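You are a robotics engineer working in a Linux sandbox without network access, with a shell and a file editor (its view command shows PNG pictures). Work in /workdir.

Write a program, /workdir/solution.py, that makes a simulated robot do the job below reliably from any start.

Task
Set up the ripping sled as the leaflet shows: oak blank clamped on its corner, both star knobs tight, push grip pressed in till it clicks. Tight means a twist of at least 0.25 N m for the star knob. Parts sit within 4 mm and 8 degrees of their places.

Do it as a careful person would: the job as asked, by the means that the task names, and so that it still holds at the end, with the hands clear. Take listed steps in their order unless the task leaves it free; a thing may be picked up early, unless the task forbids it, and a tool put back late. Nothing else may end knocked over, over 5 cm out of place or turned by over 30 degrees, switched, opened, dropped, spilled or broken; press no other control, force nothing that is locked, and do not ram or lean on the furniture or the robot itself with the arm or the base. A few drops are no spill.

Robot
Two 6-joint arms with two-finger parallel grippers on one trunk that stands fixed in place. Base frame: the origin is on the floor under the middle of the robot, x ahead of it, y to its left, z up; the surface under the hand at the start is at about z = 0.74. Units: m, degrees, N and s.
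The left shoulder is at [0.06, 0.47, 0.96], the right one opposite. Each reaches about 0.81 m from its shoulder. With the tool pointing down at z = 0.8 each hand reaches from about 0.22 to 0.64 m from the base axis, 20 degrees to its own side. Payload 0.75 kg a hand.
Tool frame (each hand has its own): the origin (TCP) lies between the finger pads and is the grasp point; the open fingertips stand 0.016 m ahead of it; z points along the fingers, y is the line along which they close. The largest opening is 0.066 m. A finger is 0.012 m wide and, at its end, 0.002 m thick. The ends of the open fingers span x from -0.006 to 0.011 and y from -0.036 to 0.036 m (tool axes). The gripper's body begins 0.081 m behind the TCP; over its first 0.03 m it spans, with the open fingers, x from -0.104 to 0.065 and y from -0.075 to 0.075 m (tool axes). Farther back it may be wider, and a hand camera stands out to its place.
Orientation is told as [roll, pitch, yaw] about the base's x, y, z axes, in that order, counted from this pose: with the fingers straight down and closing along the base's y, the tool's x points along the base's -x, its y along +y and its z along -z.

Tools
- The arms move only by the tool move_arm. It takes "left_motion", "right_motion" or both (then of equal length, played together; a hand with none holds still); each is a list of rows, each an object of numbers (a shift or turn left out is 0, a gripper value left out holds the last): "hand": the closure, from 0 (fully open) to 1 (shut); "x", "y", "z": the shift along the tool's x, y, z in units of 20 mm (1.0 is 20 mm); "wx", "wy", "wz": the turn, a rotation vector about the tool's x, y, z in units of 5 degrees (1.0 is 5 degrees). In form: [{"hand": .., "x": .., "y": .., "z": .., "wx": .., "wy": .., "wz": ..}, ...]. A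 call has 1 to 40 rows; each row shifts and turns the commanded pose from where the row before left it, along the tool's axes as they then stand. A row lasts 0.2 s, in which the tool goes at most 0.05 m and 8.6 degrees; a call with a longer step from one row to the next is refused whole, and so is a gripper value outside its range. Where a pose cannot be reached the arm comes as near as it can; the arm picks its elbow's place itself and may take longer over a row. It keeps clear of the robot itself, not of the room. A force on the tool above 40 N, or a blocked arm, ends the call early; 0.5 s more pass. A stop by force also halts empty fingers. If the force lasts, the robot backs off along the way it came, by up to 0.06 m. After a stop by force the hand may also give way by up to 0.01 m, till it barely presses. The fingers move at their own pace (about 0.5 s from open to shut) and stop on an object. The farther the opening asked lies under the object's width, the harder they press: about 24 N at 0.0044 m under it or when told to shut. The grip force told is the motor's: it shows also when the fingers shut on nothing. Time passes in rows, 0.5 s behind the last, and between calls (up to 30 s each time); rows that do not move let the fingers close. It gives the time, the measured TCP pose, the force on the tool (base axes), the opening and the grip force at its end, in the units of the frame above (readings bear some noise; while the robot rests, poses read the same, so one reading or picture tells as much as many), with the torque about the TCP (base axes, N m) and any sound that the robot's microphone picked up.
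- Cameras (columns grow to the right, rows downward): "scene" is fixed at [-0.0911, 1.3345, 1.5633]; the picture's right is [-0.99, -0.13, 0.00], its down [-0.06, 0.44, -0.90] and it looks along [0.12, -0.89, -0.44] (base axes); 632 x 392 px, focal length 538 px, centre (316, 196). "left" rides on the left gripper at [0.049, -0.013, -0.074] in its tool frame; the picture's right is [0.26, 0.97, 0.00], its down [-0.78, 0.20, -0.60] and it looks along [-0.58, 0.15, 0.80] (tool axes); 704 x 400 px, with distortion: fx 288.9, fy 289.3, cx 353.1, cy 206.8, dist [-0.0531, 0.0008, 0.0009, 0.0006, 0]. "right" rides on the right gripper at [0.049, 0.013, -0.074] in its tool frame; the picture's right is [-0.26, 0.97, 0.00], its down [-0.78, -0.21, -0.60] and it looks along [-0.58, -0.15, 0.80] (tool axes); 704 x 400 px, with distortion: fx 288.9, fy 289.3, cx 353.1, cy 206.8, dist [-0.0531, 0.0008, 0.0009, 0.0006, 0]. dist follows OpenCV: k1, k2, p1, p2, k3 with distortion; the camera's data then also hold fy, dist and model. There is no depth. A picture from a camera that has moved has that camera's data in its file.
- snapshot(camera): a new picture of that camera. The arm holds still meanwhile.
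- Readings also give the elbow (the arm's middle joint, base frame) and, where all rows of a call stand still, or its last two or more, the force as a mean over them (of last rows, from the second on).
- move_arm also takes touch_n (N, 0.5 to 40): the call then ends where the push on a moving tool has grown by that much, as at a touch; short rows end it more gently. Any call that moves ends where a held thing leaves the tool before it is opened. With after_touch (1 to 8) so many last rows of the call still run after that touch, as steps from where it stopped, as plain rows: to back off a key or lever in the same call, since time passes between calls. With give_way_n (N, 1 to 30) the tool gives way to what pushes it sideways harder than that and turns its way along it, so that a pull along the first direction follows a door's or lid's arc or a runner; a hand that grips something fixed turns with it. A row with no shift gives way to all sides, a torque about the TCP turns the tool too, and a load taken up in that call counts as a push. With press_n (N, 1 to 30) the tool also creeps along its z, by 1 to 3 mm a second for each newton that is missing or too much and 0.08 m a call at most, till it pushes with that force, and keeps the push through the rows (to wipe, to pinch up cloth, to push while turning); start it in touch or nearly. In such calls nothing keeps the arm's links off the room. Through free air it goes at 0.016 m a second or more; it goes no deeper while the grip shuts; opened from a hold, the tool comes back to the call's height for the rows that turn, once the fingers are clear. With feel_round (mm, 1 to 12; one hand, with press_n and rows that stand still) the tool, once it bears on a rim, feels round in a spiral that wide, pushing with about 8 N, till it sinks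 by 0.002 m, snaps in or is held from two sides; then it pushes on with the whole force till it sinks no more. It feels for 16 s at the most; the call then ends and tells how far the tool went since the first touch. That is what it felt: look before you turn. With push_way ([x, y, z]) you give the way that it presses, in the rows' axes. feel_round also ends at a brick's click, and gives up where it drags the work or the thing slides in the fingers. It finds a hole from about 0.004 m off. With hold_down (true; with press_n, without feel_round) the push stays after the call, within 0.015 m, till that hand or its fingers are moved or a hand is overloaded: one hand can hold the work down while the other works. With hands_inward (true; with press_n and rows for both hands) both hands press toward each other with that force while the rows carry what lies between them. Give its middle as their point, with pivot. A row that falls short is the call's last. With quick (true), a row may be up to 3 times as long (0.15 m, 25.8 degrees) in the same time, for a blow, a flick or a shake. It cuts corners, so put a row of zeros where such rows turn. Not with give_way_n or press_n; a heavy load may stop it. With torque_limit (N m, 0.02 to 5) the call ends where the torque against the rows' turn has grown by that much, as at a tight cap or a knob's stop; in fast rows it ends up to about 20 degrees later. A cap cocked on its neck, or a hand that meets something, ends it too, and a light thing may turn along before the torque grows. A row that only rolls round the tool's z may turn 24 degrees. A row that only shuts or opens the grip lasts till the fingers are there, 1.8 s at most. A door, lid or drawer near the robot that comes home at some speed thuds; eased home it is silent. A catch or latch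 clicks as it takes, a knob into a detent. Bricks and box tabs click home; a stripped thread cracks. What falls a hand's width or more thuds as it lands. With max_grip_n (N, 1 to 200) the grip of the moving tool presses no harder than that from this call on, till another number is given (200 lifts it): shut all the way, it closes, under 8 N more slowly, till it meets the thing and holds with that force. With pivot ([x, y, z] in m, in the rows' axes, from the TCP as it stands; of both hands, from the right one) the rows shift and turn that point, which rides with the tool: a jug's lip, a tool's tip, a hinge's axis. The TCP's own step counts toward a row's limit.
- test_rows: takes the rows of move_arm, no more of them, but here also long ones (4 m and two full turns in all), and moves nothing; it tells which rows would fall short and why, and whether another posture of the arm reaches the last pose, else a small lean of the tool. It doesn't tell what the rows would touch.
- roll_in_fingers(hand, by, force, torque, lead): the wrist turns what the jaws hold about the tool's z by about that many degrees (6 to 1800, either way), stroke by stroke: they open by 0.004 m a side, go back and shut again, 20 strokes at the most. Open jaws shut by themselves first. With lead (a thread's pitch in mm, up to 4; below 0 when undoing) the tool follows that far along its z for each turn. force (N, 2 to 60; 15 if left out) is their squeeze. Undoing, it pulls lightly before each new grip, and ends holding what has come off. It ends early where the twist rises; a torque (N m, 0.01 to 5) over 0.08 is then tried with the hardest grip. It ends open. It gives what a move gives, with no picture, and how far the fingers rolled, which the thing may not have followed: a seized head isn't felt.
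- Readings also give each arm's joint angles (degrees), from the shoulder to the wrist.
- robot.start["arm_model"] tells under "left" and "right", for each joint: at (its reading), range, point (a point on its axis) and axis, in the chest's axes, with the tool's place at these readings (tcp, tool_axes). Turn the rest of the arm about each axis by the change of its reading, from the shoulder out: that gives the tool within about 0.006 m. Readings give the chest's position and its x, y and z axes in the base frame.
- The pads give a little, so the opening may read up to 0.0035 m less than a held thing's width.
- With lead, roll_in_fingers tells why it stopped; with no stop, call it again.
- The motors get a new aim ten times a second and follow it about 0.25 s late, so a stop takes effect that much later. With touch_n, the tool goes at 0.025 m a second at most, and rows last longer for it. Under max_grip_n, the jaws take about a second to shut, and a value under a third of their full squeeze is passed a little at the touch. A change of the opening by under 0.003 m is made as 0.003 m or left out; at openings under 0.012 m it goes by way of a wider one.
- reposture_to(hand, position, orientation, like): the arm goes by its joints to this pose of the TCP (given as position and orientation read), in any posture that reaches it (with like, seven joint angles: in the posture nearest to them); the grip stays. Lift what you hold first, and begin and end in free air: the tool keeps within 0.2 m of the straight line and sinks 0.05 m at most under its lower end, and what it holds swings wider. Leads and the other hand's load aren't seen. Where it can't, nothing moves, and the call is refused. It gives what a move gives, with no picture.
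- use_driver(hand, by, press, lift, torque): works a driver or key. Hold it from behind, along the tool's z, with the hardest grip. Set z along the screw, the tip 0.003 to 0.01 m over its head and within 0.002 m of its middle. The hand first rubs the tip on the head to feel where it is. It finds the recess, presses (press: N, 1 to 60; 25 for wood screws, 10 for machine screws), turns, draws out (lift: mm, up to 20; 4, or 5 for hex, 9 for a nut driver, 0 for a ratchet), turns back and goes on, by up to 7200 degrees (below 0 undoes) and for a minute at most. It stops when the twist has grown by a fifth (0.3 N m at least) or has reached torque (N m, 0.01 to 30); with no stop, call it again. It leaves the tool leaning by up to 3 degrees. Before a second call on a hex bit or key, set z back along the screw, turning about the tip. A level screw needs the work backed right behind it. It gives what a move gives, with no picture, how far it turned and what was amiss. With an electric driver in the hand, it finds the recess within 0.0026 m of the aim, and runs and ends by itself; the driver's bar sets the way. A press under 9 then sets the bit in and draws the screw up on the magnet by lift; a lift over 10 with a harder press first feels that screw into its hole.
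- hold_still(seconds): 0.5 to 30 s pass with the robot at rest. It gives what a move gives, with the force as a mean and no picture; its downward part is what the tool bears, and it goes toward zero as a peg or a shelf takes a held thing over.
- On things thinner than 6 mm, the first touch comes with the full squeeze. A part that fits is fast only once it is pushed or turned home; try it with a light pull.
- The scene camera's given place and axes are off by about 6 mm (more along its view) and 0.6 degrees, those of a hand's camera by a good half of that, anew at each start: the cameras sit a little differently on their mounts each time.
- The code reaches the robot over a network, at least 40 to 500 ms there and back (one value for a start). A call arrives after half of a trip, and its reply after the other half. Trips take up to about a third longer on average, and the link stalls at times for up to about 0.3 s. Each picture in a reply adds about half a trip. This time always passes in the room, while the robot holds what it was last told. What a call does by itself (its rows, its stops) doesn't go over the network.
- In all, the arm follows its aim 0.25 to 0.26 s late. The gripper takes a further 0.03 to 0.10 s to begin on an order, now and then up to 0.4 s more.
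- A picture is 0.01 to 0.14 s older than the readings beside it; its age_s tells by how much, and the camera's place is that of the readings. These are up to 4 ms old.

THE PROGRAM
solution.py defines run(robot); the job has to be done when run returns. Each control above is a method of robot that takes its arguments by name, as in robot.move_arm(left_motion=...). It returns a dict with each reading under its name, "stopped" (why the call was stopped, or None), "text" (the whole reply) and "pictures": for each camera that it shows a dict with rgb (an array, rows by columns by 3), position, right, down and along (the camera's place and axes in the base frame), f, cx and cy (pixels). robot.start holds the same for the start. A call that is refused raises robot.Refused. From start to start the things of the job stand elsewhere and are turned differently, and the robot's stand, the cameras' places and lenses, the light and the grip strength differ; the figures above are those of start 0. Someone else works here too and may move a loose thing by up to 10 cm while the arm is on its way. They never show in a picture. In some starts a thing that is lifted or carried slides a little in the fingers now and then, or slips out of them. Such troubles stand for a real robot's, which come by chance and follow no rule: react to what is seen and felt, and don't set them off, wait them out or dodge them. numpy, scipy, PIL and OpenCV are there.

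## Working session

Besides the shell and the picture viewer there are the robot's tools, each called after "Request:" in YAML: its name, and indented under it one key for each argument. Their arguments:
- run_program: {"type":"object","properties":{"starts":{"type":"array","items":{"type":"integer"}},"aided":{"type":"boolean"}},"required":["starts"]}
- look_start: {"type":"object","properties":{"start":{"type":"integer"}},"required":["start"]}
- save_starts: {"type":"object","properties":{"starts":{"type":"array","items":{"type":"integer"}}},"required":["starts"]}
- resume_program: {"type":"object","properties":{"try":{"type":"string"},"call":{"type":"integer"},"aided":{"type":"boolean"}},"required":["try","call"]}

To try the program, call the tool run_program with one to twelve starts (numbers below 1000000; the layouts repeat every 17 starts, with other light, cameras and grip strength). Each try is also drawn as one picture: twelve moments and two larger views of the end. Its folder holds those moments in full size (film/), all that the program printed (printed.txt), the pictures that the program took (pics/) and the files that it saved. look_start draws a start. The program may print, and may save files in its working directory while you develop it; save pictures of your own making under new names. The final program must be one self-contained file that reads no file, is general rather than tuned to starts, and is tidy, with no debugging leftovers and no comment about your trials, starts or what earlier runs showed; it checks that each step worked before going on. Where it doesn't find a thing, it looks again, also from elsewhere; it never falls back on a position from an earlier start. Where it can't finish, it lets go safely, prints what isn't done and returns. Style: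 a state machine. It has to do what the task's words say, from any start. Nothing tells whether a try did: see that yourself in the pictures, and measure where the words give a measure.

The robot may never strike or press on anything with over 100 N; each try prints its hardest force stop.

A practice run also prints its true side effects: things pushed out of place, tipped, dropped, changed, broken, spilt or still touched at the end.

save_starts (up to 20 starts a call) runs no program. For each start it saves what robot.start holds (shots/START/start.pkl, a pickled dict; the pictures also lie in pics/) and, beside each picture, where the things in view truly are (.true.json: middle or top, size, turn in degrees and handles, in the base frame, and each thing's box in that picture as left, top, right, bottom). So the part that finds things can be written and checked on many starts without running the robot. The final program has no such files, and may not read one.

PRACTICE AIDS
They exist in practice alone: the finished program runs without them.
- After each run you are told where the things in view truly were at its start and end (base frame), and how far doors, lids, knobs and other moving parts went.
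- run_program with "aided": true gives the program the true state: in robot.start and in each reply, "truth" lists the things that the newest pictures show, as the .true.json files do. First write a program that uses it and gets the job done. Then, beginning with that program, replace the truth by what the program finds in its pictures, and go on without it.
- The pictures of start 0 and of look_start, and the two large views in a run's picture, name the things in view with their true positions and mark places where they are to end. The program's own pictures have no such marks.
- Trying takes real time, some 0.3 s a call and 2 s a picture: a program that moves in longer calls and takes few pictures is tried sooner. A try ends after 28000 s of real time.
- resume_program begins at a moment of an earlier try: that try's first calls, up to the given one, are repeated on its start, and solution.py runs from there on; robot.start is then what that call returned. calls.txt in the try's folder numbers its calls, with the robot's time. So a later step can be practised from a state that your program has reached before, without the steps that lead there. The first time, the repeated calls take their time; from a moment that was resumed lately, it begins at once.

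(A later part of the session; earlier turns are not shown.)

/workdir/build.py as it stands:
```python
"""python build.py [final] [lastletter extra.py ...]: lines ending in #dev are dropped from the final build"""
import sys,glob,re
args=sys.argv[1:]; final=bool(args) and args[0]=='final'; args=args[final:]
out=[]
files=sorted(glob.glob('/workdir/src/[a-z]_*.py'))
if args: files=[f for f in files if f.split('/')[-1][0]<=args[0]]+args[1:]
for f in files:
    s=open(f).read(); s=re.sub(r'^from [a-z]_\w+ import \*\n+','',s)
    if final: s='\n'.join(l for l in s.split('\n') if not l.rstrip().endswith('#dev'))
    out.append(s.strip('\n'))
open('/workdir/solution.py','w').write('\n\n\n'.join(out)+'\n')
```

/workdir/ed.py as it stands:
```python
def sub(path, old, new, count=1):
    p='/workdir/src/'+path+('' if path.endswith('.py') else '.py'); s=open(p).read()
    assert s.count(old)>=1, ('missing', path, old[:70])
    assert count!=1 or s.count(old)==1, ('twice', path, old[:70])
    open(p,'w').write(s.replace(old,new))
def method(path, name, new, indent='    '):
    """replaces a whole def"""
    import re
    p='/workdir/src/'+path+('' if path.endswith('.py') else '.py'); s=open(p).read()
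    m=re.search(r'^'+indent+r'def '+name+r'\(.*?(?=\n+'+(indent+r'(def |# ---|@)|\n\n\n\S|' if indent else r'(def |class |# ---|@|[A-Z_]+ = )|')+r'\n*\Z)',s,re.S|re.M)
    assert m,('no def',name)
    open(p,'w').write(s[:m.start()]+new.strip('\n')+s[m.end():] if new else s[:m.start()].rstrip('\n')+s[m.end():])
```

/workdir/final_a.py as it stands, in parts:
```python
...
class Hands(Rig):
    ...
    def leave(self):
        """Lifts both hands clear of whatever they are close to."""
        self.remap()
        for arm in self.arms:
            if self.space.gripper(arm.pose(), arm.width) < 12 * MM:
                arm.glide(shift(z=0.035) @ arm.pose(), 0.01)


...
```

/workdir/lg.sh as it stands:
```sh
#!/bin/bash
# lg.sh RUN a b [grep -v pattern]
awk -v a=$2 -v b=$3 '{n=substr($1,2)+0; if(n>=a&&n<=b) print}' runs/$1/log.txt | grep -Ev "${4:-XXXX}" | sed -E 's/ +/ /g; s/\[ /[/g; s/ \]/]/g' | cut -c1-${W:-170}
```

```bash
cd /workdir && for a in "047_start184 1188 1226" "047_start186 1212 1250" "047_start183 1172 1218"; do echo $a; W=150 ./lg.sh $a | grep -E "orbit|TWIST" | sed -E 's/.*orbit ([-0-9.]+) .*twist ([-0-9.]+).*/\1:\2/' | tr '\n' ' '; echo; done; grep -h TWIST runs/0[2-4]*/log.txt | awk '{t=$3; if (t>0.3 && t<0.5) print}' | sed -E 's/ +/ /g'
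```

```text
047_start184 1188 1226
3.14:0.20 3.51:0.19 3.09:0.21 3.81:0.24 3.12:0.26 3.22:0.30 3.09:0.32 3.23:0.34 3.23:0.39 3.60:0.40 3.13:0.41 3.36:0.47 2.89:0.47 2.86:0.48 [1207] TWIST 0.47 after 45.27 in all 2207.51 2.45:0.61 2.39:0.65 [1224] TWIST 0.61 after 4.84 in all 2296.72 
047_start186 1212 1250
2.80:0.32 3.20:0.38 3.18:0.40 2.95:0.44 3.19:0.44 3.19:0.47 3.06:0.53 3.08:0.40 2.78:0.49 2.84:0.44 3.18:0.39 3.33:0.36 3.44:0.22 3.77:0.21 [1230] TWIST 0.47 after 43.98 in all 2227.56 2.58:0.23 2.99:0.56 2.70:0.60 [1248] TWIST 0.56 after 8.27 in all 2247.68 
047_start183 1172 1218
3.73:0.11 3.88:0.12 3.53:0.15 3.62:0.19 3.42:0.21 3.42:0.22 3.67:0.25 3.62:0.24 3.63:0.29 3.43:0.28 3.48:0.35 3.07:0.28 3.67:0.33 3.37:0.40 [1190] TWIST 0.33 after 49.54 in all 2214.21 64.18:0.46 2.52:0.45 3.28:0.37 3.72:0.23 3.12:0.31 2.76:0.42 3.11:0.66 3.12:0.73 [1216] TWIST 0.66 after 21.62 in all 2300.01 
[825] TWIST 0.36 after 44.53 in all 2230.22
[1257] TWIST 0.49 after 41.79 in all 2253.34
[1282] TWIST 0.44 after 47.41 in all 2261.77
[1116] TWIST 0.48 after 46.78 in all 2243.62
[1280] TWIST 0.49 after 43.81 in all 2239.31
[1080] TWIST 0.39 after 44.62 in all 2247.53
[724] TWIST 0.44 after 44.76 in all 2218.93
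[1305] TWIST 0.48 after 44.42 in all 2230.29
[1844] TWIST 0.43 after 46.75 in all 2872.70
[2046] TWIST 0.49 after 43.95 in all 1733.18
[2077] TWIST 0.48 after 45.84 in all 2918.54
[1017] TWIST 0.43 after 45.66 in all 2218.71
[1190] TWIST 0.33 after 49.54 in all 2214.21
[1207] TWIST 0.47 after 45.27 in all 2207.51
[1230] TWIST 0.47 after 43.98 in all 2227.56
```

```bash
cd /workdir && grep -n "def tighten" -A48 src/k_hands.py && grep -n "def tighten" -A50 src/l_job.py
```

```text
287:    def tighten(self, arm, point):
288-        """Turns a knob on by small steps, bearing down so that the sled stays; gives how far, and the most twist held."""
289-        arm.bear(8, point)
290-        turned, twists, held = 0.0, [0.0], 0.0
291-        while len(twists) < 15 and held < 2 * TIGHT:
292-            turned += self.orbit(arm, point, 3.5 * DEG, 0.005, 8)
293-            twists.append(self.twist(arm, point))
294-            held = max(held, min(twists[-2:]))
295-        return turned, held
296-
297-    def leave(self):
298-        """Lifts both hands clear of whatever they are close to."""
299-        self.remap()
300-        for arm in self.arms:
301-            if self.space.gripper(arm.pose(), arm.width) < 12 * MM:
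302-                arm.glide(shift(z=0.035) @ arm.pose(), 0.01)
198:    def tighten(self):
199-        """Turns the knob on till it is tight. The other knob, if that was tight before, is then tried once more."""
200-        rig, seat = self.rig, self.seat
201-        hold, _, point = self.take_knob()
202-        went, twist = rig.tighten(hold.arm, point)
203-        seat.turned += went
204-        say("   TWIST", twist, "after", went / DEG, "in all", seat.turned / DEG)  #dev
205-        rig.release(hold)
206-        if twist < 1.6 * TIGHT:
207-            return self.screw
208-        rig.leave()
209-        if seat.height > 3 * MM:
210-            raise Trouble("the star knob binds before it is down")
211-        for twin in self.steps[-1]:
212-            twin.done = twin.done and seat.tight
213-        seat.tight = True
214-        return self.tick
215-
216-    def recover(self):
217-        """Gets the hands free after a trouble."""
218-        rig = self.rig
219-        if len(rig.things) < 2:
220-            return self.survey
221-        self.lost = self.trouble.thing if isinstance(self.trouble, Lost) else None
222-        for arm in rig.arms:
223-            arm.sync()
224-            load, pinching = rig.load(arm), arm.hand > 0.9 and arm.width > 4 * MM
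225-            if load and pinching and load is not self.lost:
226-                return self.put_aside
227-            if pinching:
228-                arm.grip(min(arm.width + 12 * MM, OPEN))
229-            self.lost = load or self.lost
230-        rig.leave()
231-        return self.write_off if self.lost else self.choose
232-
233-    def put_aside(self):
234-        """Plans to set down the part that a hand still holds after a trouble."""
235-        thing, hold = self.plan.thing, self.plan.hold
236-        self.rig.bare[footprints([Thing(thing.kind, self.plan.target)], self.rig.table, 0.01)] = False
237-        self.rig.lift(thing, hold, 0.03)
238-        hold.grasp, hold.shut, hold.cost = inv(thing.local), inv(thing.local), 0.0
239-        plan = self.foreman.planner(thing).indirect([hold], self.foreman.seats(thing.kind)[0])
240-        self.plan, self.tries = plan if plan.hold else self.plan, 0
241-        return self.carry
242-
243-    def write_off(self):
244-        """Deals with a part that isn't where it was: one that fell right over its seat may have dropped into it."""
245-        rig, plan, lost = self.rig, self.plan, self.lost
246-        if lost.carrier in rig.arms and plan.seat and norm((lost.pose - plan.target)[:2, 3]) < 0.02:
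247-            lost.place(lost.pose)
248-            self.seat, self.seated = plan.seat, inv(rig.sled.pose) @ plan.target
```

```bash
cd /workdir && sed -n 1,200p src/l_job.py
```

```text
from k_hands import *


# ---------------------------------------------------------------- the job

def pair(kind, x, y, z, depth, **more):
    return [Seat(kind, x, side * y, z, depth, **more) for side in (1, -1)]


def leaflet():
    """The leaflet's steps in their order, each with its seats."""
    return [pair(VEE, -32, 70, -8, 8), pair(STOP, -32, 129, -14, 14), [Seat(GRIP, 38, 0, -12.8, 13)],
            pair(POST, 44, 70, -13, 13), [Seat(BLANK, -32, 0, 29, 30, roll=45)], pair(BAR, 10, 70, 50, 26),
            pair(WASHER, 10, 70, 66, 10, ease=5.5), pair(KNOB, 10, 70, 67.5, 8.5, ease=7.3, sweep=4)]


# Where to aim beside a seat's middle, try after try, in millimetres.
ROSETTE = mm((0, 0), (0, 0), (0, 1.3), (0, -1.3), (1.3, 0), (-1.3, 0))


class Job:
    """The state machine. Each state is a method that gives the next one."""

    MOST_TROUBLES = 10
    MOST_SEARCHES = 3
    MOST_STOPS = 12
    MOST_STATES = 900

    def __init__(self, robot):
        self.rig, self.steps = Hands(robot), leaflet()
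        self.foreman = Foreman(self.rig, self.steps)
        self.plan, self.seat, self.seated, self.trouble, self.lost = Plan(), None, None, None, None
        self.troubles = self.doubts = self.tries = self.searches = 0

    def run(self, state):
        for _ in range(self.MOST_STATES):
            say(state.__name__.upper(), "t", round(LOG.get("clock", 0)))  #dev
            keep(self, state)  #dev
            try:
                state = state()
            except (Trouble, ValueError) as trouble:
                say("TROUBLE", trouble, "" if isinstance(trouble, Trouble) else "CRASH" + traceback.format_exc())  #dev
                self.trouble, self.troubles = trouble, self.troubles + 1
                state = self.recover if self.troubles <= self.MOST_TROUBLES else None
            if state is None:
                break
        self.finish()

    def open_seats(self):
        return next(filter(None, ([seat for seat in step if not seat.done] for step in self.steps)), [])

    def survey(self):
        """Finds the sled, sets the arms by it, and finds the parts and what else stands on the table."""
        sights = self.rig.calibrate()
        self.rig.take_stock(sights)
        self.rig.fill_gaps(sights)
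        return self.choose

    def choose(self):
        """Settles what is to be done next."""
        seats, foreman = self.open_seats(), self.foreman
        if not seats:
            return None
        self.seat, self.tries = next((seat for seat in seats if seat.thing), seats[0]), 0
        if self.seat.thing:
            return self.click if self.seat.kind is GRIP else self.tighten if self.seat.tight else self.screw
        if max(foreman.stops.values(), default=0) > self.MOST_STOPS:
            self.trouble = f"no hand gets the {self.seat.kind.name} to its seat"
            return None
        if self.searches >= self.MOST_SEARCHES:
            return None
        if not self.rig.missing and not foreman.loose(self.seat.kind):
            self.rig.missing.append(Thing(self.seat.kind, self.rig.sled.pose))
        if self.rig.missing:
            return self.seek
        self.plan = foreman.next_move(seats)
        if self.plan is None:
            self.plan = Plan()
            raise Lost(foreman.loose(self.seat.kind)[0])
        tell_plan(self.plan)  #dev
        return self.fetch

    def seek(self):
        """Looks for a part that is missing; one that isn't needed yet is looked for again when its turn comes."""
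        thing = self.rig.missing[0]
        if not self.rig.seek(thing.kind, thing.middle, self.searches) and thing.kind is self.seat.kind:
            self.searches += 1
            raise Trouble(f"the {thing.kind.name} isn't to be found")
        self.rig.missing.remove(thing)
        return self.choose

    def fetch(self):
        """Takes the part up."""
        plan = self.plan
        self.foreman.shunned.append(plan.thing.pose @ plan.hold.grasp)
        if self.rig.take(plan.thing, plan.hold, self.doubts > 1):
            self.doubts = 0
            return self.carry
        self.foreman.shunned.pop()
        self.doubts += 1
        return self.choose

    def carry(self):
        """Brings the part over its goal; plans anew if it has slid in the fingers or the sled has moved."""
        rig, plan = self.rig, self.plan
        thing, hold, sled = plan.thing, plan.hold, rig.sled.pose
        over = shift(z=plan.seat.depth if plan.seat else 0)
        sight = rig.hover(thing, hold, over @ plan.target)
        if plan.seat and thing.kind is not BLANK and rig.fix(sight, 21) is None:
            rig.regain(hold.arm)
            rig.hover(thing, hold, over @ rig.sled.pose @ inv(sled) @ plan.target)
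        if plan.seat:
            plan.target = rig.sled.pose @ inv(sled) @ plan.target
        slid = gap(hold.shut, inv(thing.local))
        if norm(slid[3:]) > 7 * DEG or norm(slid[:3]) > 5 * MM or norm(gap(sled, rig.sled.pose)[:2]) > 8 * MM:
            hold.grasp = hold.shut = inv(thing.local)
            hold.cost = 0.0
            planner, seats = self.foreman.planner(thing), self.foreman.seats(thing.kind)
            other = planner.way([hold], plan.seat) if plan.seat else planner.indirect([hold], seats[0])
            if other.hold:
                self.plan = other
                tell_plan(self.plan)  #dev
                return self.carry
        return self.insert if plan.seat else self.set_down

    def set_down(self):
        """Puts the part on the table, to be taken anew."""
        self.foreman.stops[self.plan.thing.kind] += 1
        self.rig.set_down(self.plan.thing, self.plan.hold, self.plan.target)
        return self.choose

    def insert(self):
        """Puts the part into its seat and lets go of it."""
        rig, plan = self.rig, self.plan
        thing, hold, self.seat = plan.thing, plan.hold, plan.seat
        self.seated, aside = inv(rig.sled.pose) @ plan.target, ROSETTE[self.tries % len(ROSETTE)]
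        self.tries, rig.link.clicked = self.tries + 1, False
        put_in = rig.start_thread if thing.kind is KNOB else rig.insert
        if not put_in(thing, hold, plan.seat, self.seated, aside) and not (thing.kind is GRIP and rig.link.clicked):
            plan.seat.misses += 1
            if self.tries > len(ROSETTE):
                raise Trouble(f"the {thing.kind.name} doesn't go in")
            hold.arm.sync()
            hold.arm.glide(shift(z=plan.seat.depth + 0.01 + (plan.target - thing.pose)[2, 3]) @ hold.arm.pose(), 0.006)
            plan.target = rig.sled.pose @ self.seated
            return self.carry
        thing.place(thing.pose, rig.gauge)
        rig.withdraw(hold)
        if thing.kind is KNOB:
            self.seat.thing = thing
            return self.screw
        return self.check

    def check(self):
        """Looks whether the part sits in its seat; if it doesn't, it counts as loose again."""
        rig, plan = self.rig, self.plan
        clicked = plan.thing.kind is GRIP and rig.link.clicked
        if not rig.is_seated(plan.hold.arm, plan.thing, self.seated) and not clicked:
            raise Trouble(f"the {plan.thing.kind.name} isn't in its seat")
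        self.seat.thing = plan.thing
        return self.click if plan.thing.kind is GRIP and not clicked else self.tick

    def tick(self):
        """Ticks the seat off."""
        say("DONE", self.seat.kind.name)  #dev
        self.seat.done, self.foreman.shunned, self.foreman.stops = True, [], collections.Counter()
        self.troubles = self.searches = 0
        return self.choose

    def click(self):
        """Presses the push grip in till it clicks."""
        if not self.rig.push_home(self.seat.thing, self.seat):
            raise Trouble("the push grip hasn't clicked")
        return self.tick

    def take_knob(self):
        """Takes hold of the knob on its stud for a stroke; gives the hold, the stroke's angle and the knob's axis."""
        rig, seat = self.rig, self.seat
        if seat.stroke is None:
            seat.stroke = self.foreman.planner(seat.thing).stroke(seat)
            say("STROKE", seat.stroke[0].arm.side, seat.stroke[1] / DEG, float(seat.stroke[0].cost), "tilt", math.degrees(math.acos(-seat.stroke[0].grasp[2, 2])))  #dev
        hold, angle = seat.stroke
        return hold, angle, rig.regrip(seat.thing, hold, shift(z=max(seat.height, 0)) @ seat.pose)

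    def screw(self):
        """Gives the knob one stroke."""
        rig, seat = self.rig, self.seat
        hold, angle, point = self.take_knob()
        hold.arm.bear(2, point)
        went = rig.orbit(hold.arm, point, angle, 0.02, 2, **({"torque_limit": 0.2} if seat.height < 0.7 * PITCH else {}))
        seat.turned += went
        say("   turned", seat.turned / DEG)  #dev
        rig.release(hold)
        if seat.height < -seat.ease:
            raise Trouble("the star knob doesn't get tight")
        return self.tighten if went < angle - 4 * DEG else self.screw

    def tighten(self):
        """Turns the knob on till it is tight. The other knob, if that was tight before, is then tried once more."""
        rig, seat = self.rig, self.seat
```

```bash
cd /workdir && sed -n 200,330p src/l_job.py; sed -n 225,296p src/k_hands.py; grep -n "class Seat" -A25 src/*.py; ls runs | tail -20
```

```text
        rig, seat = self.rig, self.seat
        hold, _, point = self.take_knob()
        went, twist = rig.tighten(hold.arm, point)
        seat.turned += went
        say("   TWIST", twist, "after", went / DEG, "in all", seat.turned / DEG)  #dev
        rig.release(hold)
        if twist < 1.6 * TIGHT:
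            return self.screw
        rig.leave()
        if seat.height > 3 * MM:
            raise Trouble("the star knob binds before it is down")
        for twin in self.steps[-1]:
            twin.done = twin.done and seat.tight
        seat.tight = True
        return self.tick

    def recover(self):
        """Gets the hands free after a trouble."""
        rig = self.rig
        if len(rig.things) < 2:
            return self.survey
        self.lost = self.trouble.thing if isinstance(self.trouble, Lost) else None
        for arm in rig.arms:
            arm.sync()
            load, pinching = rig.load(arm), arm.hand > 0.9 and arm.width > 4 * MM
            if load and pinching and load is not self.lost:
                return self.put_aside
            if pinching:
                arm.grip(min(arm.width + 12 * MM, OPEN))
            self.lost = load or self.lost
        rig.leave()
        return self.write_off if self.lost else self.choose

    def put_aside(self):
        """Plans to set down the part that a hand still holds after a trouble."""
        thing, hold = self.plan.thing, self.plan.hold
        self.rig.bare[footprints([Thing(thing.kind, self.plan.target)], self.rig.table, 0.01)] = False
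        self.rig.lift(thing, hold, 0.03)
        hold.grasp, hold.shut, hold.cost = inv(thing.local), inv(thing.local), 0.0
        plan = self.foreman.planner(thing).indirect([hold], self.foreman.seats(thing.kind)[0])
        self.plan, self.tries = plan if plan.hold else self.plan, 0
        return self.carry

    def write_off(self):
        """Deals with a part that isn't where it was: one that fell right over its seat may have dropped into it."""
        rig, plan, lost = self.rig, self.plan, self.lost
        if lost.carrier in rig.arms and plan.seat and norm((lost.pose - plan.target)[:2, 3]) < 0.02:
            lost.place(lost.pose)
            self.seat, self.seated = plan.seat, inv(rig.sled.pose) @ plan.target
            return self.check
        if not any(seat.thing is lost and seat.turned > 4 * math.pi for seat in self.steps[-1]):
            self.foreman.vacate(lost)
            rig.miss(lost)
        return self.choose

    def finish(self):
        """Lets go of all, takes the hands away, and tells what isn't done."""
        rig = self.rig
        try:
            for arm in rig.arms:
                if rig.load(arm):
                    rig.lower(rig.load(arm), shift(z=rig.table), 0)
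                    rig.load(arm).place(rig.load(arm).pose)
                if arm.hand > 0.9:
                    arm.grip(min(arm.width + 12 * MM, OPEN))
            rig.leave()
            for arm in rig.arms:
                rig.park(arm)
        except Trouble as trouble:
            print("The hands couldn't be taken away:", trouble)
        undone = [seat.kind.name for step in self.steps for seat in step if not seat.done]
        print(f"Not done: {', '.join(undone)} ({self.trouble})" if undone else "The sled is set up.")


def run(robot):
    return debug(robot)  #dev
    job = Job(robot)
    job.run(job.survey)
        arm.glide(shift(z=0.03) @ arm.pose())
        self.gauge.loosen(2 * MM, DEG)
        return self.link.clicked

    def orbit(self, arm, point, angle, pace, force=0, **options):
        """Turns the hand clockwise round the upright through a point of it; gives how far it went before any stop."""
        done = 0.0
        while abs(angle - done) > 3 * DEG:
            step = float(np.clip(angle - done, -65 * DEG, 65 * DEG))
            start, axis = arm.pose(), shift(*apply(arm.pose(), point))
            poses = [axis @ frame(rot_z(-a)) @ inv(axis) @ start for a in np.linspace(0, step, 8)[1:]]
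            stopped = arm.follow(poses, pace, force, **options)
            went = -rotvec(arm.pose()[:3, :3] @ start[:3, :3].T)[2]
            say("      orbit", went / DEG, (apply(arm.pose(), point) - axis[:3, 3]) / MM, arm.slack() / DEG, "twist", self.twist(arm, point), stopped and self.link.reply["stopped"][:90])  #dev
            done += went
            if stopped or abs(went) < abs(step) / 2 or self.twist(arm, point) > 1.3 * TIGHT:
                break
        return done

    def twist(self, arm, point):
        """The torque against a clockwise turn round the upright through a point of the tool."""
        lever = arm.pose()[:3, :3] @ point
        return float(arm.readings["ft_torque"][2] - np.cross(lever, arm.readings["wrist_force"])[2])

    def spot_knob(self, thing, sights, rise):
        """Sets the place of a knob on its stud by pictures, given how sure its height is; tells whether it is there."""
        pose = thing.pose
        starts = [pose @ frame(rot_z(a)) for a in np.arange(0, 60, 15) * DEG]
        match = best(lay_over(KNOB, start, resting(KNOB, start, 2, 10, rise, 0.5), sights, bodies(self.things, thing),
                              (6, 4, 2, 1.2, 0.8)) for start in starts)
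        say("   knob", match.score, match.count, gap(pose, match.pose)[:3] / MM)  #dev
        shown("knob", (KNOB, match.pose))  #dev
        if match.merit > 0.42:
            thing.place(frame(pose[:3, :3], match.pose[:3, 3]), self.gauge)
        return match.merit > 0.42

    def regrip(self, thing, hold, seated):
        """Takes a knob on its stud anew, which is given in the sled's frame; gives the knob's axis as a point of the tool."""
        arm, pose = hold.arm, self.sled.pose @ seated
        pose[:2, 3] = thing.pose[:2, 3]
        tool, axis = pose @ hold.grasp, shift(*pose[:3, 3])
        thing.place(pose, self.gauge)
        back = rotvec(tool[:3, :3] @ arm.pose()[:3, :3].T)[2] % (2 * math.pi)
        off = gap(axis @ frame(rot_z(back)) @ inv(axis) @ arm.pose(), tool)
        near = norm(off[:3]) < 6 * MM and norm(off[3:]) < 6 * DEG and back < 270 * DEG
        if near:
            arm.follow([axis @ frame(rot_z(a - back)) @ inv(axis) @ tool for a in np.linspace(0, back, 25)[1:]], 0.03)
        if not near or not self.spot_knob(thing, [self.look(arm)], 0.8):
            self.leave()
            self.use(arm)
            sights = self.view(arm, thing, tool[:3, :3])
            if self.fix(sights[0], 21) is None:
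                self.regain(arm)
            thing.place(self.sled.pose @ seated, self.gauge)
            if not (self.spot_knob(thing, sights, 0.8) or self.spot_knob(thing, self.tour(arm, thing.middle, CLOSE_VIEWS), 3)):
                raise Lost(thing)
            self.approach(thing, hold, thing.pose @ hold.grasp)
            self.spot_knob(thing, [self.look(arm)], 0.8)
        arm.settle(thing.pose @ hold.grasp, PAD, MM, 1.5 * MM, 4)
        self.grasp(thing, hold)
        return apply(inv(arm.pose()), apply(self.in_fingers(thing, hold), mm(0, 0, 18)))

    def tighten(self, arm, point):
        """Turns a knob on by small steps, bearing down so that the sled stays; gives how far, and the most twist held."""
        arm.bear(8, point)
        turned, twists, held = 0.0, [0.0], 0.0
        while len(twists) < 15 and held < 2 * TIGHT:
            turned += self.orbit(arm, point, 3.5 * DEG, 0.005, 8)
            twists.append(self.twist(arm, point))
            held = max(held, min(twists[-2:]))
        return turned, held

src/i_plan.py:12:class Seat:
src/i_plan.py-13-    """A part's place on the sled, the part in it, if any, and whether all is done there.
src/i_plan.py-14-
src/i_plan.py-15-    depth: how far down the part goes into it; ease: the height at which the hand lets go; sweep: through how many
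src/i_plan.py-16-    of the part's equal turns the hand has to turn it after that.
src/i_plan.py-17-    """
src/i_plan.py-18-
src/i_plan.py-19-    def __init__(self, kind, x, y, z, depth, ease=2, sweep=0, roll=0):
src/i_plan.py-20-        self.kind, self.depth, self.ease, self.sweep = kind, depth * MM, ease * MM, sweep
src/i_plan.py-21-        self.pose = frame(rot_y(roll * DEG), mm(x, y, z))
src/i_plan.py-22-        self.thing, self.done, self.misses, self.turned, self.stroke, self.tight = None, False, 0, 0.0, None, False
src/i_plan.py-23-
src/i_plan.py-24-    @property
src/i_plan.py-25-    def height(self):
src/i_plan.py-26-        """How far a knob still has to be screwed down."""
src/i_plan.py-27-        return self.ease - PITCH * self.turned / (2 * math.pi)
src/i_plan.py-28-
src/i_plan.py-29-
src/i_plan.py-30-class Hold:
src/i_plan.py-31-    """A grasp of one arm: the tool's pose in the part's frame, the part's width there, and the cost so far.
src/i_plan.py-32-
src/i_plan.py-33-    shallow: the fingertips are set on what the part lies on before they shut.
src/i_plan.py-34-    """
src/i_plan.py-35-
src/i_plan.py-36-    def __init__(self, arm, kind, grasp, width, cost):
src/i_plan.py-37-        self.arm, self.kind, self.grasp, self.width, self.cost = arm, kind, grasp, width, cost
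044_start169
044_start170
045_start171
045_start172
045_start173
045_start174
045_start175
045_start176
046_start177
046_start178
046_start179
046_start180
046_start181
046_start182
047_start183
047_start184
047_start185
047_start186
047_start187
047_start188
```

```bash
cd /workdir && for r in runs/047_* runs/044_*; do echo == $r; grep -h "TWIST" $r/printed.txt; done; ls runs/047_start184; grep -n "TWIST" -B16 runs/047_start184/printed.txt | cut -c1-170 | tail -70
```

```text
== runs/047_start183
[776]    TWIST 0.52 after 8.50 in all 2210.84
[1190]    TWIST 0.33 after 49.54 in all 2214.21
[1216]    TWIST 0.66 after 21.62 in all 2300.01
[1233]    TWIST 0.51 after 11.70 in all 2222.54
== runs/047_start184
[862]    TWIST 0.61 after 5.14 in all 2291.87
[1082]    TWIST 0.12 after 47.78 in all 1952.68
[1115]    TWIST 0.12 after 48.38 in all 2015.45
[1144]    TWIST 0.11 after 48.26 in all 2103.56
[1176]    TWIST 0.11 after 49.21 in all 2153.36
[1207]    TWIST 0.47 after 45.27 in all 2207.51
[1224]    TWIST 0.61 after 4.84 in all 2296.72
== runs/047_start185
[797]    TWIST 0.57 after 15.01 in all 2216.89
[1048]    TWIST 0.11 after 47.52 in all 2047.00
[1082]    TWIST 0.58 after 29.41 in all 2220.44
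[1102]    TWIST 0.54 after 21.59 in all 2238.48
== runs/047_start186
[878]    TWIST 0.09 after 48.32 in all 2047.09
[910]    TWIST 0.58 after 8.06 in all 2239.41
[1137]    TWIST 0.09 after 49.81 in all 2061.80
[1169]    TWIST 0.10 after 49.49 in all 2125.74
[1198]    TWIST 0.22 after 48.33 in all 2177.84
[1230]    TWIST 0.47 after 43.98 in all 2227.56
[1248]    TWIST 0.56 after 8.27 in all 2247.68
== runs/047_start187
[744]    TWIST 0.58 after 29.79 in all 2236.46
[909]    TWIST 0.51 after 25.16 in all 2228.64
[925]    TWIST 0.57 after 4.80 in all 2241.26
== runs/047_start188
[787]    TWIST 0.52 after 5.29 in all 2229.77
[1021]    TWIST 0.57 after 8.94 in all 2204.55
[1039]    TWIST 0.52 after 14.04 in all 2243.81
== runs/044_start165
[697]    TWIST 0.09 after 49.00 in all 2049.25
[723]    TWIST 0.56 after 27.60 in all 2243.85
[948]    TWIST 0.10 after 49.21 in all 1950.32
[984]    TWIST 0.08 after 49.69 in all 2070.03
[1021]    TWIST 0.52 after 21.49 in all 2216.35
[1040]    TWIST 0.59 after 10.50 in all 2254.35
== runs/044_start166
[739]    TWIST 0.54 after 8.10 in all 2204.09
[1044]    TWIST 0.11 after 49.51 in all 2113.24
[1077]    TWIST 0.54 after 39.66 in all 2217.45
[1093]    TWIST 0.56 after 11.29 in all 2215.37
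== runs/044_start167
[905]    TWIST 0.10 after 49.15 in all 2170.16
[928]    TWIST 0.54 after 20.76 in all 2293.36
[1154]    TWIST 0.09 after 47.41 in all 1926.43
[1192]    TWIST 0.51 after 21.07 in all 2214.55
[1211]    TWIST 0.52 after 5.24 in all 2298.60
== runs/044_start168
[747]    TWIST 0.53 after 11.75 in all 2213.16
[975]    TWIST 0.10 after 49.47 in all 1912.41
[1017]    TWIST 0.63 after 5.39 in all 2222.03
[1039]    TWIST 0.56 after 15.05 in all 2228.21
== runs/044_start169
[857]    TWIST 0.52 after 21.23 in all 2306.18
[1054]    TWIST 0.09 after 48.95 in all 1927.39
[1090]    TWIST 0.50 after 20.53 in all 2221.11
[1112]    TWIST 0.52 after 27.94 in all 2334.12
== runs/044_start170
[828]    TWIST 0.55 after 28.47 in all 2239.51
[1010]    TWIST 0.54 after 26.06 in all 2234.14
[1029]    TWIST 0.58 after 4.90 in all 2244.40
calls.txt
film
film.png
log.pkl
log.txt
pics
printed.txt
solution.py
1-The sled is set up.
2-[204] TROUBLE the push grip isn't where it was 
3:[862]    TWIST 0.61 after 5.14 in all 2291.87
4:[1082]    TWIST 0.12 after 47.78 in all 1952.68
5:[1115]    TWIST 0.12 after 48.38 in all 2015.45
6:[1144]    TWIST 0.11 after 48.26 in all 2103.56
7:[1176]    TWIST 0.11 after 49.21 in all 2153.36
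8:[1207]    TWIST 0.47 after 45.27 in all 2207.51
9:[1224]    TWIST 0.61 after 4.84 in all 2296.72
```

```bash
cd /workdir && cp -r src old_src17 && cat > e_snug.py <<'EOF'
from ed import *
sub('l_job', """        if twist < 1.6 * TIGHT:
            return self.screw
        rig.leave()
""", """        if twist < 1.6 * TIGHT:
            return self.screw
        if twist < 2 * TIGHT and not seat.snug:
            seat.snug = True
            return self.tighten
        rig.leave()
""")
sub('i_plan', """        self.thing, self.done, self.misses, self.turned, self.stroke, self.tight = None, False, 0, 0.0, None, False
""", """        self.thing, self.done, self.misses = None, False, 0
        self.turned, self.stroke, self.snug, self.tight = 0.0, None, False, False
""")
EOF
./py e_snug.py && grep -n "def vacate" -A12 src/i_plan.py
```

```text
402:    def vacate(self, thing):
403-        """Counts a part as loose again."""
404-        for seat in self.seats(thing.kind):
405-            if seat.thing is thing:
406-                seat.thing, seat.done, seat.tight = None, False, False
```

```bash
cd /workdir && grep -n "turned" src/*.py | cut -c1-200
```

```text
src/b_shape.py:39:    """A rigid thing as its creases, its turned surfaces and its convex solids with their cavities."""
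src/b_shape.py:45:        self.turned = np.zeros((0, 6))
src/b_shape.py:76:        """A turned surface; the profile lists (radius, height) going upward."""
src/b_shape.py:82:            self.turned = np.vstack([self.turned, np.c_[at, np.tile([along[1], -along[0], x, y], (count, 1))]])
src/b_shape.py:91:        """Takes in another shape with one in so many of its points; a turned one has to stand upright."""
src/b_shape.py:93:        self.turned = np.vstack([self.turned, other.turned[::every] + [0, pose[2, 3], 0, 0, *pose[:2, 3]]])
src/b_shape.py:98:        """Points on all creases and turned surfaces."""
src/b_shape.py:99:        r, z, _, _, x, y = self.turned[::2].T
src/b_shape.py:127:        r, z, nr, nz, x, y = self.turned.T
src/b_shape.py:131:        r, z, nr, nz, x, y = np.tile(self.turned[ok], (2, 1)).T
src/f_arm.py:177:        turned = np.linalg.norm(np.diff(poses[:, :3, :3], axis=0), axis=(1, 2)) / math.sqrt(2)
src/f_arm.py:178:        turned = np.maximum(turned, 0.7 * np.abs(np.diff(fine, axis=0)).max(1))
src/f_arm.py:179:        rows = np.r_[0, np.cumsum(np.maximum(moved / pace, turned / min(7.5 * DEG, pace / 0.08)) + 1e-9)]
src/i_plan.py:23:        self.turned, self.stroke, self.snug, self.tight = 0.0, None, False, False
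src/i_plan.py:28:        return self.ease - PITCH * self.turned / (2 * math.pi)
src/i_plan.py:224:        turned = np.array([frame(rot_z(yaw)) @ shift(*-apply(way, self.kind.middle)[:2]) @ way for yaw in yaws])
src/i_plan.py:225:        poses = (spots @ turned).reshape(-1, 4, 4)
src/j_rig.py:106:        """Joint readings at which the camera looks at a point from about so far, the tool turned about like this."""
src/j_rig.py:226:        # The outlines of turned wood are faint, so its colour counts as well.
src/k_hands.py:188:        seat.turned = self.orbit(arm, point, 60 * DEG, 0.01, 3)
src/k_hands.py:192:        self.orbit(arm, point, -seat.turned - 8 * DEG, 0.01)
src/k_hands.py:290:        turned, twists, held = 0.0, [0.0], 0.0
src/k_hands.py:292:            turned += self.orbit(arm, point, 3.5 * DEG, 0.005, 8)
src/k_hands.py:295:        return turned, held
src/l_job.py:191:        seat.turned += went
src/l_job.py:192:        say("   turned", seat.turned / DEG)  #dev
src/l_job.py:203:        seat.turned += went
src/l_job.py:204:        say("   TWIST", twist, "after", went / DEG, "in all", seat.turned / DEG)  #dev
src/l_job.py:253:        if not any(seat.thing is lost and seat.turned > 4 * math.pi for seat in self.steps[-1]):
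```

```bash
cd /workdir && cat > e_snug2.py <<'EOF'
from ed import *
sub('i_plan', """                seat.thing, seat.done, seat.tight = None, False, False
""", """                seat.thing, seat.done, seat.snug, seat.tight = None, False, False, False
""")
EOF
./py e_snug2.py && python build.py final && ./py lint.py; wc -l solution.py; grep -nE "\bsay\(|LOG|#dev|shown\(|keep\(|tell_plan|traceback|open\(|pickle|truth" solution.py; python -c "import solution; print('ok')"; cp solution.py final_b.py; sed -n 1,40p solution.py
```

```text
unused []
unknown attrs ['BINS', 'CELL', 'FAR', 'LAYER', 'LIFT', 'MOST_SEARCHES', 'MOST_STATES', 'MOST_STOPS', 'MOST_TROUBLES', 'SCATTER', 'X']
long lines []
2847 solution.py
704:    """One arm: where it reads, where it was told to be, and how far its readings are from the truth."""
ok
import collections
import functools
import itertools
import math

import cv2
import numpy as np
from scipy.spatial.transform import Rotation

MM = 0.001
DEG = math.pi / 180
UP = np.array([0.0, 0.0, 1.0])


# ---------------------------------------------------------------- rigid motions

def rot(vector):
    return cv2.Rodrigues(np.asarray(vector, float))[0]


def rot_x(a):
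    c, s = math.cos(a), math.sin(a)
    return np.array([[1, 0, 0], [0, c, -s], [0, s, c]])


def rot_y(a):
    c, s = math.cos(a), math.sin(a)
    return np.array([[c, 0, s], [0, 1, 0], [-s, 0, c]])


def rot_z(a):
    c, s = math.cos(a), math.sin(a)
    return np.array([[c, -s, 0], [s, c, 0], [0, 0, 1]])


def rotvec(R):
    v = np.array([R[2, 1] - R[1, 2], R[0, 2] - R[2, 0], R[1, 0] - R[0, 1]]) / 2
    s, c = math.sqrt(v @ v), (R[0, 0] + R[1, 1] + R[2, 2] - 1) / 2
    if c < -0.9:
        return Rotation.from_matrix(R).as_rotvec()
```

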